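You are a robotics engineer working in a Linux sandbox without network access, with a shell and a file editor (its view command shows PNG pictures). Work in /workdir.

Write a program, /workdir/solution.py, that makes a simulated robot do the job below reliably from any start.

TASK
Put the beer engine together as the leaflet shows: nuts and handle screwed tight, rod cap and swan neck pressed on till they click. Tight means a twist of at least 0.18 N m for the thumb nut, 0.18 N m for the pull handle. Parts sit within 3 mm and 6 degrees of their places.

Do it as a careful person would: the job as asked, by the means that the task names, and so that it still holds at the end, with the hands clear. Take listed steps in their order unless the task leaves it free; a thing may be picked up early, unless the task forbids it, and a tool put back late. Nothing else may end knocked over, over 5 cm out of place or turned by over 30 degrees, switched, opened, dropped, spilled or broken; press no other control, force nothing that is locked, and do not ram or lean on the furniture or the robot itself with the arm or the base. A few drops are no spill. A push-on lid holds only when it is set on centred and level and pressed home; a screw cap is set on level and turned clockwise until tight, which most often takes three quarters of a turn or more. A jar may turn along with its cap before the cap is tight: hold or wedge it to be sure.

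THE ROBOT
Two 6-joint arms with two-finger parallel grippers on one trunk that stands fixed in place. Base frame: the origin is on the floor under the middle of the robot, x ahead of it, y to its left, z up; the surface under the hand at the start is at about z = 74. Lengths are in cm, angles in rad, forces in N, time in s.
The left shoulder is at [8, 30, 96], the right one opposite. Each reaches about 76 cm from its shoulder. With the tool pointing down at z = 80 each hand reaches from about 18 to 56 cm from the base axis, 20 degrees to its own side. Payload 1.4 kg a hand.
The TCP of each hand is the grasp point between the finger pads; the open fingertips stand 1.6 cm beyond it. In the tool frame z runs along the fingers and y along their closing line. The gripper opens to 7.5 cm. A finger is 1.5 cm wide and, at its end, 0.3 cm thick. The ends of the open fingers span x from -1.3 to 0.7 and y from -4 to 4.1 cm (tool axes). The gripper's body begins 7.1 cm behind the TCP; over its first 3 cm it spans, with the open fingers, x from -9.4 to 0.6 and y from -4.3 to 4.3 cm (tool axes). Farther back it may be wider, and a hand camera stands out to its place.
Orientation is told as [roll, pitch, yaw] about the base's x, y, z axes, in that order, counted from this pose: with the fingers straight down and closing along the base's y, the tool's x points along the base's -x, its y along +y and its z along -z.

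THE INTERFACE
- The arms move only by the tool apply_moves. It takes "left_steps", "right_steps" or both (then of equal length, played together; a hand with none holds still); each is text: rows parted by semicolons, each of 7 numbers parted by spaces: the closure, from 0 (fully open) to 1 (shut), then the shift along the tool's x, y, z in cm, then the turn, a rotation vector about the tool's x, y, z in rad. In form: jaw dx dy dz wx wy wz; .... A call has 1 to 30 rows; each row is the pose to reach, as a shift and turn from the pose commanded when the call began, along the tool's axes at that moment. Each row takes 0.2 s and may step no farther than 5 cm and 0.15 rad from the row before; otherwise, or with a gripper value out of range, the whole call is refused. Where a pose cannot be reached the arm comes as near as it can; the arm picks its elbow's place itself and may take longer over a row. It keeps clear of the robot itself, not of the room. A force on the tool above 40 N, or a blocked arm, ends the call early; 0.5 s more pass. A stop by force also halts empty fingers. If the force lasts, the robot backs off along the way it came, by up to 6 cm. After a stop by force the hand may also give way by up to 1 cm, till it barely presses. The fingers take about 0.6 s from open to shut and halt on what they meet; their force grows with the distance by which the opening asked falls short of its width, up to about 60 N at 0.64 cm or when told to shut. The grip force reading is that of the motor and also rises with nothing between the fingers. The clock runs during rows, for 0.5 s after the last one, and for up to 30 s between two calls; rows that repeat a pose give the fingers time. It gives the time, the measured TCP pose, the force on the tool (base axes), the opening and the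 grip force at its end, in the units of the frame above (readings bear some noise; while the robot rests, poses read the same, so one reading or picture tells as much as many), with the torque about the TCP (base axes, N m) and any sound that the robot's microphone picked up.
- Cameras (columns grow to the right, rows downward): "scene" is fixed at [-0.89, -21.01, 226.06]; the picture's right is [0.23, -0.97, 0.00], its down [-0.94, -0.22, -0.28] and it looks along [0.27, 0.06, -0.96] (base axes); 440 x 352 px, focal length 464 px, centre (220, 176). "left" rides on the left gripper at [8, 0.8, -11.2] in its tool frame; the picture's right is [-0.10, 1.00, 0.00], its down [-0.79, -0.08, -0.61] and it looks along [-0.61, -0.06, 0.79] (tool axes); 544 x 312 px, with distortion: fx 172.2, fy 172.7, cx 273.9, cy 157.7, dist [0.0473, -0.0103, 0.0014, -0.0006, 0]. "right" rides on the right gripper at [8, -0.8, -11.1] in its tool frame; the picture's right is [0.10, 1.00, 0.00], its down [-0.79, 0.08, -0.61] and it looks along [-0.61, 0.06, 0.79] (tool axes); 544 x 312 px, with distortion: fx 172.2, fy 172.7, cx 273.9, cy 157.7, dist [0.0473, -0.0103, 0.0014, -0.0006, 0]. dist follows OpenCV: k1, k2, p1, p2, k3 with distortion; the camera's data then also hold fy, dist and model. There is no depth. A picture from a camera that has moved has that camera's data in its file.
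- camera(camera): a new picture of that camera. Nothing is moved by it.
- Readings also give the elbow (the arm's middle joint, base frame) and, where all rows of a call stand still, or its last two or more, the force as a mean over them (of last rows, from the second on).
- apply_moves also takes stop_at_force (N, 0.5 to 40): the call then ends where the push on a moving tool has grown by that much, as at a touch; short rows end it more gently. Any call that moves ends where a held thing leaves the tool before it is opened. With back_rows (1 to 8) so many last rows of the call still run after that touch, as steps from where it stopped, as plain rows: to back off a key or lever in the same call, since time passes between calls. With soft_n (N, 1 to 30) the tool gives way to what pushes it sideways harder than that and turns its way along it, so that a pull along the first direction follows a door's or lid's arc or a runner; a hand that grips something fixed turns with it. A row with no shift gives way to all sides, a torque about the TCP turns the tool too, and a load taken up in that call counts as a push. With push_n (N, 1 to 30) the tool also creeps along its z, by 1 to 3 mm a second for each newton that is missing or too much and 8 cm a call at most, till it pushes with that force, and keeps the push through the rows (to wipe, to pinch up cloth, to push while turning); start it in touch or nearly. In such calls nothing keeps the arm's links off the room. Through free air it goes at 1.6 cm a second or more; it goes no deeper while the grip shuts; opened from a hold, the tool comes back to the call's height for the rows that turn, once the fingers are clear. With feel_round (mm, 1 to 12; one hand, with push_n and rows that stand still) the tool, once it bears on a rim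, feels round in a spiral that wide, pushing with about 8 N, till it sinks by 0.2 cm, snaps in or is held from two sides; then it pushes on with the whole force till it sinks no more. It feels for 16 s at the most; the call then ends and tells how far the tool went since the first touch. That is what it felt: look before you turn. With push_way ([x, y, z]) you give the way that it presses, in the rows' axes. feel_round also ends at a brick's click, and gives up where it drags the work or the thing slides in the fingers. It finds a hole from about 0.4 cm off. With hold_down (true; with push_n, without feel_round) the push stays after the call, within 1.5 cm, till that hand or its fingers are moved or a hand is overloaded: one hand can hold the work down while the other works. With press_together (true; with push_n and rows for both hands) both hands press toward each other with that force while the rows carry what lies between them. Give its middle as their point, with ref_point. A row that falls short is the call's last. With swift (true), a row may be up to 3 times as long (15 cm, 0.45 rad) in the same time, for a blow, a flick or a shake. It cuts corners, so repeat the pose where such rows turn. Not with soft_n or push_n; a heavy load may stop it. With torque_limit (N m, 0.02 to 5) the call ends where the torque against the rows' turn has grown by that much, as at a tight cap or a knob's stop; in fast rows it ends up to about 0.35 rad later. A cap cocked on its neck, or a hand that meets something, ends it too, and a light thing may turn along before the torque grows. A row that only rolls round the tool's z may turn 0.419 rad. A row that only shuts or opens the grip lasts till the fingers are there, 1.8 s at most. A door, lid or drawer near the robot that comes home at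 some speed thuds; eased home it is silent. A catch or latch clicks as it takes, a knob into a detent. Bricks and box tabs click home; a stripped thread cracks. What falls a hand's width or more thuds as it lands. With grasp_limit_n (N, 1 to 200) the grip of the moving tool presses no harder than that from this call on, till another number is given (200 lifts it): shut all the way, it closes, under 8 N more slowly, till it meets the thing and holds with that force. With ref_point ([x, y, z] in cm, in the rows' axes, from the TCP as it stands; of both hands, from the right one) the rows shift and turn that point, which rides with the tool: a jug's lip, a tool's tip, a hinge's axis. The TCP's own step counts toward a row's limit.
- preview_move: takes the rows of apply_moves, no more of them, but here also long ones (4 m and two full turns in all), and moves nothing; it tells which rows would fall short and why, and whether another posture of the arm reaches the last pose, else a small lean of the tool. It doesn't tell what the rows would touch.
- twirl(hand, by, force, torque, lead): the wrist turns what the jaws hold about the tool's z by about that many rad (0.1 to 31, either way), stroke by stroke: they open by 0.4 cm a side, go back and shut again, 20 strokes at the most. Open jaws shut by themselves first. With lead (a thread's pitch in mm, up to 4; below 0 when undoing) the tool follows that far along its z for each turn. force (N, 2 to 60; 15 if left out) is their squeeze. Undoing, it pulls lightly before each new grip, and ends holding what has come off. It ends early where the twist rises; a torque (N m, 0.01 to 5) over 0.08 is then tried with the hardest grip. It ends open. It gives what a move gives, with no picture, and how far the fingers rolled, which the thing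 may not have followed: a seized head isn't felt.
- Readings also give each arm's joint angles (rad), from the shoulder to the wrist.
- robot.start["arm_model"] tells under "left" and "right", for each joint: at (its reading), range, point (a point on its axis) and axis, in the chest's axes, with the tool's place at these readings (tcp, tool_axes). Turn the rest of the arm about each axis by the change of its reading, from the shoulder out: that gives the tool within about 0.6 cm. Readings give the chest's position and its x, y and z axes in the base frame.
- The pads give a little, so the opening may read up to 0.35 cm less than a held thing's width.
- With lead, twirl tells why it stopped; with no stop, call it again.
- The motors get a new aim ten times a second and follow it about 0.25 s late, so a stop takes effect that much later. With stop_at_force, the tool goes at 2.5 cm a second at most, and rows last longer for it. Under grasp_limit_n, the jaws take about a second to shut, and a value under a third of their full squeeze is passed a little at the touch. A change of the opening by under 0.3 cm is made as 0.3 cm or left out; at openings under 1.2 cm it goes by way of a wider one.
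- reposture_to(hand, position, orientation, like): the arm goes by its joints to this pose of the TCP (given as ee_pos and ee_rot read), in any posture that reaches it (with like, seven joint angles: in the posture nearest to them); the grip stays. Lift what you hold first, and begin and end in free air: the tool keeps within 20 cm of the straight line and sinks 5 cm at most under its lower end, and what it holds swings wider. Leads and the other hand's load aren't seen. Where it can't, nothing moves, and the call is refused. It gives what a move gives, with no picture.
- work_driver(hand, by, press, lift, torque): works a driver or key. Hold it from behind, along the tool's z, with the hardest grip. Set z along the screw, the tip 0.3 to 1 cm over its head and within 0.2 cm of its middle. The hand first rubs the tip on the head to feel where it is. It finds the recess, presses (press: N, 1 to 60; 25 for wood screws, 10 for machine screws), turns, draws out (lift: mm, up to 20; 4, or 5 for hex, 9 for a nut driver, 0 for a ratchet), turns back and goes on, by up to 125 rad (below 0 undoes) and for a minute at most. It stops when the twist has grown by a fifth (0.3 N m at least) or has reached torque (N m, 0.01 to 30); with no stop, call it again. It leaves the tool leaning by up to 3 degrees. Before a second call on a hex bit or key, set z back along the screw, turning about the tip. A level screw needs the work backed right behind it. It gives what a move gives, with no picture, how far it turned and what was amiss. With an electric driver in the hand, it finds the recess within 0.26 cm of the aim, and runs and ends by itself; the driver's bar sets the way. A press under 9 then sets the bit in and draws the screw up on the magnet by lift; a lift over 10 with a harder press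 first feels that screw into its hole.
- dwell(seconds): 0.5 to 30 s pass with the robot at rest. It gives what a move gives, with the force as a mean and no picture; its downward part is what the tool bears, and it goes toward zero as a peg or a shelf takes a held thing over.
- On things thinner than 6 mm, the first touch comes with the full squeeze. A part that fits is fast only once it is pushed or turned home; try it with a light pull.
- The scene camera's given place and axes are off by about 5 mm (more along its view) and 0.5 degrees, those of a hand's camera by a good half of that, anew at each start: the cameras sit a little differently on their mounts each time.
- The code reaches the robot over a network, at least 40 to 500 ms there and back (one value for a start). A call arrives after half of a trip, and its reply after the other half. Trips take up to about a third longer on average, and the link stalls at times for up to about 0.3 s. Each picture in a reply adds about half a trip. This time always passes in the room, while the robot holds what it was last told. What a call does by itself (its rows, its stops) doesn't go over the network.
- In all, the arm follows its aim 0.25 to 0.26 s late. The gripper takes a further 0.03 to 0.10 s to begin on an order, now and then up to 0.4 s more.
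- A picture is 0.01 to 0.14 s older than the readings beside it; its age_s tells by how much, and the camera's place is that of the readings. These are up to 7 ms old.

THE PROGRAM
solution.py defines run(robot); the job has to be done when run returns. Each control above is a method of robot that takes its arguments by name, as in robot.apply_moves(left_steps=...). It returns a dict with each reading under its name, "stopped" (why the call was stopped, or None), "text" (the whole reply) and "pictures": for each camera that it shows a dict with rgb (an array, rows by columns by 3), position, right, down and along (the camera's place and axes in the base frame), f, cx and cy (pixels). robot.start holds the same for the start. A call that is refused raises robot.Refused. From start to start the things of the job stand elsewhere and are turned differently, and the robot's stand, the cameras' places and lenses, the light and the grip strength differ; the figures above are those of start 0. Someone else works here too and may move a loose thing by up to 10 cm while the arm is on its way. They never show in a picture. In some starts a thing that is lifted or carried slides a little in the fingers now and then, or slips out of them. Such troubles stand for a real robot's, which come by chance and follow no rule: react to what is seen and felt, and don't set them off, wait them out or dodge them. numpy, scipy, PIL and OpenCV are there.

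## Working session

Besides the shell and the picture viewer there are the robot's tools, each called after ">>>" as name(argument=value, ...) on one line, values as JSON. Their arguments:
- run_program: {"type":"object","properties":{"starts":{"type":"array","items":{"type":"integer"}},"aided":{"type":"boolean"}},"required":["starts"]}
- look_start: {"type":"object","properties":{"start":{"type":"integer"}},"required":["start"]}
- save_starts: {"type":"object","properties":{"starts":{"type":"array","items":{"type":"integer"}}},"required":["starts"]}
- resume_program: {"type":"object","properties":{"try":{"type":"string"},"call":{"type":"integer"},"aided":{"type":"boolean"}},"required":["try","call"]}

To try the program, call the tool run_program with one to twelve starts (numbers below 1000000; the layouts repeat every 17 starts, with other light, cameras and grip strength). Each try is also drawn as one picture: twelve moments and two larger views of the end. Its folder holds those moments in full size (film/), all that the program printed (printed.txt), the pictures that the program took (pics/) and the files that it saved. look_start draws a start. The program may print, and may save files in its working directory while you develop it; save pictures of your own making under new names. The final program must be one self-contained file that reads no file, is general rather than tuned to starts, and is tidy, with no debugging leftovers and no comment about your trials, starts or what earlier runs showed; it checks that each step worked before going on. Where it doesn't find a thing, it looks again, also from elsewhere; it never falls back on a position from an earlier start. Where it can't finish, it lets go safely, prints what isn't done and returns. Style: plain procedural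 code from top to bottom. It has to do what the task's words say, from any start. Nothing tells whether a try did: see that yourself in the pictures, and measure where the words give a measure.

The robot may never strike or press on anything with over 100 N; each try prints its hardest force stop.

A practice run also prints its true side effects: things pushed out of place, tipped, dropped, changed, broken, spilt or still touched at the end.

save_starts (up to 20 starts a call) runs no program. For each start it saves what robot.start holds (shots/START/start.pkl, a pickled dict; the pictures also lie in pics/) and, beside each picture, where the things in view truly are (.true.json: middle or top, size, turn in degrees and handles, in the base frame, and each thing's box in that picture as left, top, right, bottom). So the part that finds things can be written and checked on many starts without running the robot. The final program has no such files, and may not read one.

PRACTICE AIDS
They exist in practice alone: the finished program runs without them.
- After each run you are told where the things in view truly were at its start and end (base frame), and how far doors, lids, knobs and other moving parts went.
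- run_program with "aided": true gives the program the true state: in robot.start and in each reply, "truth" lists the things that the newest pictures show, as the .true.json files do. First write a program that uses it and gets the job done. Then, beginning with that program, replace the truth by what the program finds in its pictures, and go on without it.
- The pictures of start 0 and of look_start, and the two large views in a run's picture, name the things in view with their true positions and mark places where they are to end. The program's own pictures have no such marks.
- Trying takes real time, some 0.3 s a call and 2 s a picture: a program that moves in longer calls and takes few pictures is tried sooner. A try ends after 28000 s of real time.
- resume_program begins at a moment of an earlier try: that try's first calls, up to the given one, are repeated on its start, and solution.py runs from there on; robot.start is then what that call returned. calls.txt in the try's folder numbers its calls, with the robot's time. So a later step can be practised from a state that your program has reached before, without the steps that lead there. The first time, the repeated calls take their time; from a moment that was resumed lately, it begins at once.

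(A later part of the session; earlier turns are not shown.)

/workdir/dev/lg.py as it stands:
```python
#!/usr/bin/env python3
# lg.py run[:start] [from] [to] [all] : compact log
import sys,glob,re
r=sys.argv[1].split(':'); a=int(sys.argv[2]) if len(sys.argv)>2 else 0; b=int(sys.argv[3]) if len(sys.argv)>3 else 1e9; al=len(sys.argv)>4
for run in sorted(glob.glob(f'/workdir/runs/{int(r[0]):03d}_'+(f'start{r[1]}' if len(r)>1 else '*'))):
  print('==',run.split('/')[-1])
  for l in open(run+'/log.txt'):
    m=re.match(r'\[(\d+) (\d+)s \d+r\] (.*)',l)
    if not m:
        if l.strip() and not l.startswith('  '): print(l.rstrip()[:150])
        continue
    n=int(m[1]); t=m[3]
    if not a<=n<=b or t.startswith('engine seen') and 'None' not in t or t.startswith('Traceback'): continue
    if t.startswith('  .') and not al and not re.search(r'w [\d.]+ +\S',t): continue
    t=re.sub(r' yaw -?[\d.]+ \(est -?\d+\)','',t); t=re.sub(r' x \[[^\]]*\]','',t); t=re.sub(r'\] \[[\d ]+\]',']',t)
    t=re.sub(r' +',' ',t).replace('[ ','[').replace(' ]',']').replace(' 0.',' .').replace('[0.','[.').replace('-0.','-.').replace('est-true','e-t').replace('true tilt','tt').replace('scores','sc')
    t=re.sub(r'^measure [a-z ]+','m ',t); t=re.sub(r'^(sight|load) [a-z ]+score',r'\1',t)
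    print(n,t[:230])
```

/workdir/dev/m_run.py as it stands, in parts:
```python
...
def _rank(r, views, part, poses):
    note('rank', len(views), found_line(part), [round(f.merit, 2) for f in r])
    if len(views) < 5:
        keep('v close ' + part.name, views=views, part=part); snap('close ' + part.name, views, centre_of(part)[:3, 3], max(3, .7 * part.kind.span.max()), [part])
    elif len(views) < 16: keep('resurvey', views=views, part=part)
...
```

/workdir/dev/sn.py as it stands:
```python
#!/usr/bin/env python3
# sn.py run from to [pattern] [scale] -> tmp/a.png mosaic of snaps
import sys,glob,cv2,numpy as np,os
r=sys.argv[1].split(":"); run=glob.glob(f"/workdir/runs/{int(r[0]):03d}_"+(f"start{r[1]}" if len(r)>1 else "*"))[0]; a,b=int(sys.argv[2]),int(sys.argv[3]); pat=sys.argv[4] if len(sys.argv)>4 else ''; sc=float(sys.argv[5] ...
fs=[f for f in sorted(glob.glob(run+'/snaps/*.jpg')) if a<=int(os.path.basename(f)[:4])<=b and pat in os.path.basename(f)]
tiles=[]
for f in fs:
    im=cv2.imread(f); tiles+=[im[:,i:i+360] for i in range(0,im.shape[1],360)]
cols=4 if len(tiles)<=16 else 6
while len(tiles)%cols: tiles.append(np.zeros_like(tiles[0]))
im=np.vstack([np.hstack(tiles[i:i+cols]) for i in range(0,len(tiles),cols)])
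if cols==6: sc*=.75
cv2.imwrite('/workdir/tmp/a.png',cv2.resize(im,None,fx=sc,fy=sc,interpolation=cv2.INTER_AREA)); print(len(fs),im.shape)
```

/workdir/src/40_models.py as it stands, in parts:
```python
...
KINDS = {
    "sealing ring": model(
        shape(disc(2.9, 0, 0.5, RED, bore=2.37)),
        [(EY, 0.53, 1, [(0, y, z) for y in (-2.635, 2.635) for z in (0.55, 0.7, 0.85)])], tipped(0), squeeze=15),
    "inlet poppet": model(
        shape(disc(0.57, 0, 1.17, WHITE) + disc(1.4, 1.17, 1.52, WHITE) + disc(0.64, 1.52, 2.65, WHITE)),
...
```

```bash
cd /workdir && for s in 4 10 15 2 7 9 11 12 14; do python3 dev/lg.py 39:$s 60 170 | awk '/STEP 1 /{exit} /STEP 0/{p=1} p||/==/' | grep -v "engine seen" | grep -v STEP | cut -c1-150 | sed 's/sealing ring//' | if [ $s = 4 -o $s = 10 -o $s = 15 -o $s = 12 ]; then cat; else grep -E "==|PLAN|load|CHECK|INHAND"; fi; done
```

```text
== 039_start4
64 PLAN  left score .30 final True width .53 tilt 55 az -94 G [-.95 -2.63 1.51]
67 sight .57 [117] stand [.06 .05 -.29] e-t [-.14 -.56 .03] tt 0 z [76.8, 77.3]
69 sight .37 [109] stand [.08 . -.36] e-t [-.14 -.54 .03] tt 0 z [76.8, 77.3]
71 sight .35 [88] stand [.09 -.02 -.41] e-t [-.15 -.53 .03] tt 0 z [76.8, 77.3]
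75 load .43 [81] e-t [-.22 -.74 .01] tt 1 z [79.1, 79.8]
75 PRINT : the sealing ring sits badly in the hand
76 load .47 [80] e-t [-.31 -.75 .44] tt 1 z [79.1, 79.8]
76 PRINT : the sealing ring sits badly in the hand
76 PRINT : the sealing ring cannot be put down
76 PRINT : the sealing ring cannot be put down
76 PRINT : the sealing ring cannot be put down
76 PRINT : the sealing ring cannot be put down
76 PRINT : the sealing ring cannot be put down
76 PRINT : the sealing ring cannot be put down
76 PRINT : the sealing ring cannot be put down
76 PRINT STOP the  could not be fitted
76 PRINT clearing the hands: the  cannot be put down
== 039_start10
86 PLAN  left score .30 final True width .53 tilt 55 az -94 G [-.95 -2.63 1.51]
89 sight .59 [117] stand [-.08 .09 -.35] e-t [-.17 .1 .03] tt 0 z [76.8, 77.3]
91 sight .50 [106] stand [-.08 .02 -.42] e-t [-.17 .13 .03] tt 0 z [76.8, 77.3]
93 sight .37 [79] stand [-.08 .03 -.43] e-t [-.17 .13 .03] tt 0 z [76.8, 77.3]
97 load .53 [83] e-t [-.1 -.22 .04] tt 0 z [79.2, 79.7]
97 PRINT : the sealing ring sits badly in the hand
98 load .54 [84] e-t [-.02 -.26 .48] tt 0 z [79.2, 79.7]
98 PRINT : the sealing ring sits badly in the hand
98 PRINT : the sealing ring cannot be put down
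98 PRINT : the sealing ring cannot be put down
98 PRINT : the sealing ring cannot be put down
98 PRINT : the sealing ring cannot be put down
98 PRINT : the sealing ring cannot be put down
98 PRINT : the sealing ring cannot be put down
98 PRINT : the sealing ring cannot be put down
98 PRINT STOP the  could not be fitted
98 PRINT clearing the hands: the  cannot be put down
== 039_start15
77 PLAN  right score .32 final True width .53 tilt 53 az -40 G [-.95 2.63 1.51]
80 sight .54 [116] stand [-.73 -.67 -.04] e-t [.45 .11 .03] tt 0 z [76.8, 77.3]
80 PRINT : no clear way for the right arm
111 rank 14  [58.2 -39.8 76.9] tilt 0 yaw -88 merit .49 sure True err [.1 -.1 -.1] tt 0 yaw -89.0 [np.float64(0.49), np.float64(0.47), np.
117 rank 3  [58.1 -40.1 76.9] tilt 0 yaw -88 merit .47 sure True err [-. -.4 -.1] tt 0 yaw -89.0 [np.float64(0.47), np.float64(0.23), np.f
117 AGAIN  [58.1 -40.1 76.9] tilt 0 yaw -88 merit .47 sure True err [-. -.4 -.1] tt 0 yaw -89.0 placed False
117 PLAN  right score .15 final True width .53 tilt 42 az -37 G [-.74 2.63 1.73]
119 sight .60 [118] stand [-.99 -.9 -.24] e-t [.38 -.01 -.09] tt 0 z [76.8, 77.3]
119 PRINT : no clear way for the right arm
150 rank 14  [58.2 -39.8 76.9] tilt 0 yaw -87 merit .52 sure True err [.1 -.1 -.1] tt 0 yaw -89.0 [np.float64(0.52), np.float64(0.5), np.f
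157 rank 3  [58.4 -39.3 76.9] tilt 0 yaw -88 merit .33 sure True err [.3 .4 -.1] tt 0 yaw -89.0 [np.float64(0.33), np.float64(0.23), np.fl
157 AGAIN  [58.4 -39.3 76.9] tilt 0 yaw -88 merit .33 sure True err [.3 .4 -.1] tt 0 yaw -89.0 placed False
157 PLAN  right score .07 final True width .53 tilt 53 az -40 G [-.95 2.63 1.51]
159 sight .53 [116] stand [-.57 -.22 -.21] e-t [.56 .48 -.09] tt 0 z [76.8, 77.3]
161 sight .35 [96] stand [-.57 -.26 -.25] e-t [.56 .49 -.09] tt 0 z [76.8, 77.3]
163 sight .07 [79] stand [-.57 -.24 -.24] e-t [.56 .48 -.09] tt 0 z [76.8, 77.3]
167 load .50 [74] e-t [.68 .65 .21] tt 0 z [79.2, 79.8]
167 PRINT : the sealing ring sits badly in the hand
168 load .53 [73] e-t [1.25 .89 .46] tt 0 z [79.2, 79.8]
168 PRINT : the sealing ring sits badly in the hand
168 PRINT : the sealing ring cannot be put down
168 PRINT : the sealing ring cannot be put down
168 PRINT : the sealing ring cannot be put down
168 PRINT : the sealing ring cannot be put down
168 PRINT : the sealing ring cannot be put down
168 PRINT STOP the  could not be fitted
168 PRINT clearing the hands: the  cannot be put down
== 039_start2
71 PLAN  left score .34 final True width .53 tilt 51 az -101 G [-.95 -2.63 1.51]
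82 load .50 [87] e-t [-.25 .05 .04] tt 0 z [79.0, 79.5]
85 load .29 [91] e-t [-.22 .32 -.04] tt 10 z [78.5, 80.4]
87 INHAND  [.08 -.02 .04] [.4 -3.9 -.6]
99 CHECK  [-. -.01 2.08] z[-.4 -.] yaw0.0 sc [.59 .58] e-t [-.02 .41 -.07] tt 0 z [76.2, 76.7]
101 CHECK  [. -.01 2.08] z[-.6 .1] yaw0.0 sc [.6 .59] e-t [-.02 .41 -.07] tt 0 z [76.2, 76.7]
== 039_start7
70 PLAN  left score .24 final True width .53 tilt 50 az -49 G [-.95 2.63 1.51]
82 load .57 [84] e-t [.24 .14 .1] tt 1 z [78.8, 79.4]
85 load .49 [84] e-t [.44 .4 .08] tt 7 z [78.9, 80.4]
87 INHAND  [.07 . .02] [-.1 -.4 .1]
99 CHECK  [-.05 .08 2.06] z[-.2 .] yaw0.0 sc [.62 .44] e-t [.2 .15 -.09] tt 0 z [76.2, 76.7]
101 CHECK  [-.05 .08 2.05] z[. .] yaw0.0 sc [.59 .42] e-t [.21 .14 -.1] tt 0 z [76.2, 76.7]
== 039_start9
71 PLAN  right score .09 final True width .53 tilt 57 az -25 G [-.95 2.63 1.51]
81 load .44 [86] e-t [-.05 .06 .04] tt 0 z [79.1, 79.7]
84 load .45 [67] e-t [.13 -.14 .23] tt 7 z [78.6, 80.0]
86 INHAND  [.06 -. -.] [-.1 .7 .2]
104 CHECK  [-. . 2.09] z[-.1 .] yaw-.0 sc [.34 .38] e-t [.05 -.01 -.06] tt 0 z [76.2, 76.7]
106 CHECK  [-. -. 2.08] z[. .] yaw0.0 sc [.35 .4] e-t [.05 -.01 -.07] tt 0 z [76.2, 76.7]
== 039_start11
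79 PLAN  right score .32 final True width .53 tilt 50 az -49 G [-.95 2.63 1.51]
90 load .50 [81] e-t [-.01 -.65 .01] tt 1 z [79.0, 79.7]
93 load .56 [77] e-t [.1 -.38 .06] tt 7 z [79.3, 80.6]
95 INHAND  [-.04 -.01 -.19] [.3 1.7 -.3]
113 CHECK  [-. -.01 2.1] z[-.3 -.2] yaw-.0 sc [.42 .54] e-t [.19 -.14 -.05] tt 0 z [76.2, 76.7]
115 CHECK  [. -.02 2.11] z[-.6 -.4] yaw-.0 sc [.43 .48] e-t [.19 -.15 -.04] tt 0 z [76.2, 76.7]
== 039_start12
72 PLAN  left score .31 final True width .53 tilt 53 az -100 G [-.95 -2.63 1.51]
75 sight .59 [118] stand [.01 .16 -.3] e-t [.06 -.47 .03] tt 0 z [76.8, 77.3]
77 sight .52 [71] stand [. .15 -.32] e-t [.06 -.47 .03] tt 0 z [76.8, 77.3]
79 sight .46 [66] stand [. .14 -.35] e-t [.06 -.46 .03] tt 0 z [76.8, 77.3]
83 load .54 [85] e-t [.53 -.69 .24] tt 1 z [78.7, 79.4]
86 load .49 [87] e-t [.29 -.42 .14] tt 6 z [79.2, 80.6]
88 INHAND  [-.01 .02 -.24] [-.7 -.9 .5]
88 m [-.06 -.08 5.58] z[-2.7 5.5] yaw0.2 sc [.51 .48 .5 .55] e-t [.08 -.28 -.07] tt 6 z [79.2, 80.6] 
91 m [.04 -.06 4.43] z[-2.6 6.5] yaw0.2 sc [.48 .49 .49 .51] e-t [. -.28 -.03] tt 7 z [78.0, 79.4] 
94 m [.03 -.04 4.1] z[-2.4 7.2] yaw0.3 sc [.5 .44 .49 .54] e-t [.03 -.17 -.05] tt 8 z [77.7, 79.2] 
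97 m [.04 -.02 4.28] z[-2.8 6.9] yaw-.3 sc [.49 .49 .49 .49] e-t [.04 -.27 -.08] tt 7 z [77.9, 79.3] 
103 m [-.06 .12 3.58] z[-2.3 7.3] yaw0.0 sc [.45 .49 .52 .47] e-t [-.01 -.17 -.17] tt 8 z [77.2, 78.7] 
103 SEATED  .06 [-.06 .12 3.58] z[-2.3 7.3] yaw0.0
108 CHECK  [-.06 . 3.] z[-3.3 17.6] yaw0.5 sc [.51 .42] e-t [.01 -.17 -.06] tt 18 z [76.0, 78.7]
115 CHECK  [-.06 .01 3.03] z[-4. 17.4] yaw0.6 sc [.71 .4] e-t [.02 -.16 -.04] tt 18 z [76.0, 78.7]
123 CHECK  [-.07 -.03 2.97] z[-3. 16.9] yaw0.5 sc [.68 .4] e-t [-.02 -.16 -.1] tt 18 z [76.0, 78.6]
130 CHECK  [-.04 -. 2.93] z[-4.1 15.9] yaw0.6 sc [.46 .45] e-t [.01 -.18 -.13] tt 17 z [76.0, 78.5]
138 CHECK  [-.01 .02 2.89] z[-1. 15.3] yaw0.1 sc [.49 .43] e-t [.03 -.23 -.07] tt 16 z [76.2, 78.3]
146 CHECK  [-.03 .02 2.84] z[-.8 15.4] yaw0.1 sc [.21 .12] e-t [.12 -.11 .68] tt 0 z [76.2, 76.7]
146 PRINT : the sealing ring is not on its seat
154 ATSEAT  [-.01 .04 2.1] z[.3 .1] yaw-.1 score .55 merit .59 e-t [.03 -.13 -.08] tt 0 z [76.2, 76.7]
154 AGAIN  [57.1 -2.7 76.3] tilt 0 yaw -90 merit .00 sure True err [.1 -.1 -.1] tt 0 yaw -95.0 placed True
156 CHECK  [-. .04 2.16] z[-.2 -.1] yaw-.0 sc [.38 .56] e-t [.07 -.12 .01] tt 0 z [76.2, 76.7]
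158 CHECK  [. .04 2.18] z[-.2 -.2] yaw-.0 sc [.39 .62] e-t [.07 -.13 .03] tt 0 z [76.2, 76.7]
== 039_start14
64 PLAN  left score .24 final True width .53 tilt 50 az -49 G [-.95 2.63 1.51]
75 load .54 [84] e-t [-.14 -.5 .07] tt 0 z [78.9, 79.5]
78 load .49 [85] e-t [.06 -.28 -.03] tt 7 z [79.2, 80.7]
80 INHAND  [.12 -.01 -.16] [.3 -1.3 -.]
95 CHECK  [-.01 .06 2.05] z[-.2 -.5] yaw-.0 sc [.63 .46] e-t [.12 -.24 -.1] tt 0 z [76.2, 76.7]
97 CHECK  [-.01 .08 2.06] z[-.2 -.6] yaw-.0 sc [.63 .48] e-t [.14 -.24 -.09] tt 0 z [76.2, 76.7]
```

```bash
cd /workdir && sed -i 's/\[round(f.merit, 2) for f in r\]/np.array([f.merit for f in r])/' dev/m_run.py; python3 dev/lg.py 39:12 158 240 | grep -v "engine seen" | sed 's/inlet poppet//; s/np.float64//g' | cut -c1-190 | head -22; python3 dev/lg.py 39:12 548 553 all| cut -c1-150;  python3 dev/lg.py 39:11 60 150 | grep poppet | sed 's/inlet poppet//; s/np.float64//g' | cut -c1-190; python3 dev/sn.py 39:12 190 222 "" 0.6
```

```text
== 039_start12
158 CHECK sealing ring [. .04 2.18] z[-.2 -.2] yaw-.0 sc [.39 .62] e-t [.07 -.13 .03] tt 0 z [76.2, 76.7]
158 STEP 1  (329, 106)
158 PLAN  left score .73 final True width 1.28 tilt 50 az -75 G [-.95 . 3.21]
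160 sight .54 [85] stand [-.02 -.16 .02] e-t [-.22 -.19 .04] tt 0 z [74.0, 76.7]
162 PRINT : the inlet poppet is not where it was
194 rank 14  [26.5 42.4 75.3] tilt 0 yaw 168 merit .23 sure False err [-.1 -.8 -.1] tt 90 yaw -171.0 [(0.22), (0.21), (0.19), (0.23), (0.17), (0.16), (0
200 rank 3  [26.5 43.8 75.2] tilt 54 yaw -66 merit .17 sure False err [-.1 .6 -.2] tt 90 yaw -171.0 [(0.17), (0.17), (0.16), (0.16), (0.15), (0.13), (0.
207 rank 3  [26.6 42.8 75.3] tilt 54 yaw 104 merit .23 sure False err [-. -.4 -.1] tt 90 yaw -171.0 [(0.23), (0.18), (0.14), (0.12), (0.11), (0.12), (0.
207 AGAIN  [26.6 42.8 75.3] tilt 54 yaw 104 merit .23 sure True err [-. -.4 -.1] tt 90 yaw -171.0 placed False
207 PLAN  left score .75 final True width 1.28 tilt 50 az -75 G [-.95 . 3.21]
209 sight .32 [90] stand [.14 -.37 .03] e-t [-.11 -.25 -.1] tt 90 z [73.5, 77.3]
211 sight .29 [87] stand [.09 -.38 .06] e-t [-.09 -.24 -.1] tt 90 z [73.5, 77.3]
213 sight .20 [81] stand [.07 -.38 .07] e-t [-.08 -.24 -.1] tt 90 z [73.5, 77.3]
217 load .21 [62] e-t [-.1 -.41 -.07] tt 91 z [75.9, 79.7]
220 load .18 [62] e-t [.1 -.55 .22] tt 38 z [78.2, 82.6]
222 INHAND  [.24 -.03 .] [.3 .7 -.2]
222 m [-.1 -.11 4.92] z[.8 .1] yaw15.2 sc [.51 .24 .44 .05] e-t [-.01 -.33 -.16] tt 38 z [78.2, 82.6] 
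225 m [.09 -.01 3.87] z[.5 -.] yaw15.1 sc [.53 .22 .46 .05] e-t [-.02 -.31 -.1] tt 37 z [77.2, 81.5] 
231 m [.58 .09 3.21] z[-1.6 -.8] yaw14.1 sc [.53 .25 .45 .06] e-t [-.04 -.26 -.16] tt 35 z [76.5, 80.8] 
== 039_start12
549 m [-.04 -.04 3.65] z[-.2 .4] yaw10.2 sc [.44 .27 .34 .12] e-t [-.04 -.18 -.12] tt 35 z [76.9, 81.2] 
549 PRINT inlet poppet: the inlet poppet does not find its way in
550  . l 3 at [-.78 -.13 8.78] F [5 -2 -2] w 1.12 
551 load .27 [68] e-t [-.05 -.03 -.02] tt 35 z [78.8, 83.1]
551 PRINT inlet poppet: no clear way for the left arm
552 load .27 [68] e-t [-.05 -.03 -.03] tt 35 z [78.8, 83.1]
552 PRINT inlet poppet: no clear way for the left arm
553 load .28 [68] e-t [-.05 -.03 -.03] tt 35 z [78.8, 83.1]
553 PRINT inlet poppet: no clear way for the left arm
65 rank 3  [47.4 40.3 75.3] tilt 124 yaw 93 merit .20 sure False err [-. .4 .1] tt 124 yaw 163.0 [(0.2), (0.19), (0.12), (0.13), (0.11), (0.1), (0.13)]
65 FOUND  [47.4 40.3 75.3] tilt 124 yaw 93 merit .20 sure True err [-. .4 .1] tt 124 yaw 163.0
115 STEP 1  (322, 99)
115 PLAN  left score .05 final False width 2.8 tilt 46 az 60 G [-1.12 . 1.3]
131 PLAN  left score .75 final True width 1.28 tilt 60 az -70 G [-1.05 . 3.04]
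147 INHAND  [-.06 -.02 .27] [.2 -.3 -.2]
8 (1440, 1440, 3)
```

View /workdir/tmp/a.png

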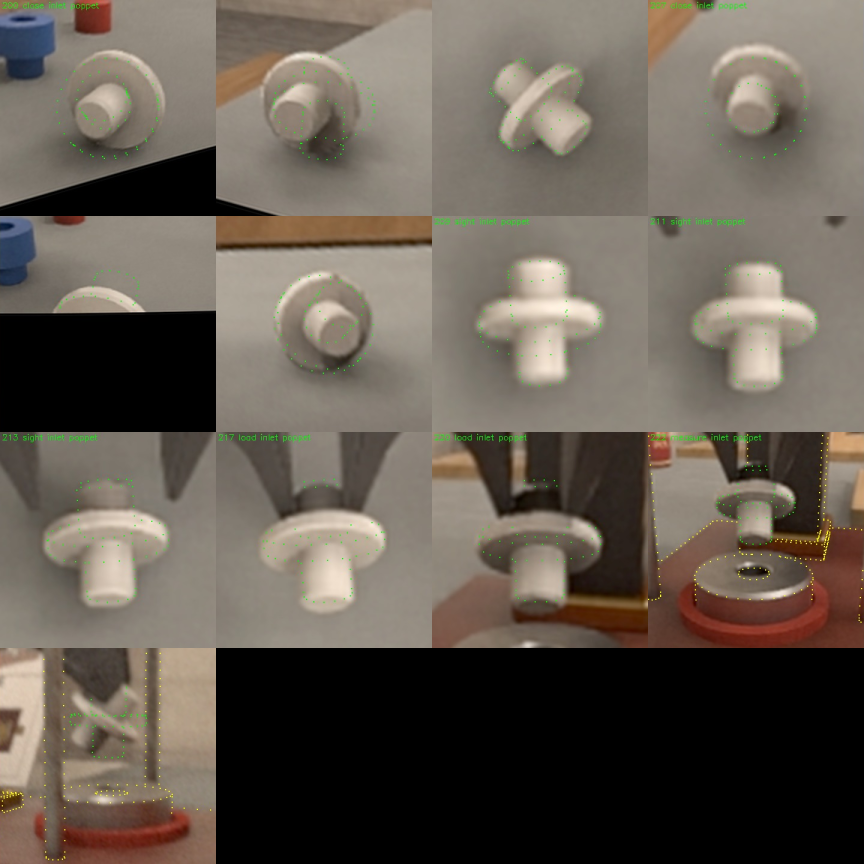

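```bash
cd /workdir && wc src/*.py
```

```text
    89    331   2533 src/00_head.py
   159   1136   8245 src/10_shapes.py
    36    300   1891 src/20_arm.py
   174   1298   9410 src/30_vision.py
   169   1373   9649 src/40_models.py
   113    894   5985 src/50_hand.py
   167    878   6964 src/60_robot.py
   347   2391  17923 src/70_plan.py
   153   1200   9362 src/72_find.py
    83    518   4068 src/75_calibrate.py
   158    878   7120 src/78_survey.py
   184   1018   8049 src/80_handle.py
   134    825   6113 src/85_seat.py
   202   1173   8849 src/86_finish.py
    41    297   2568 src/88_steps.py
   133    640   5487 src/90_main.py
  2342  15150 114216 total
```

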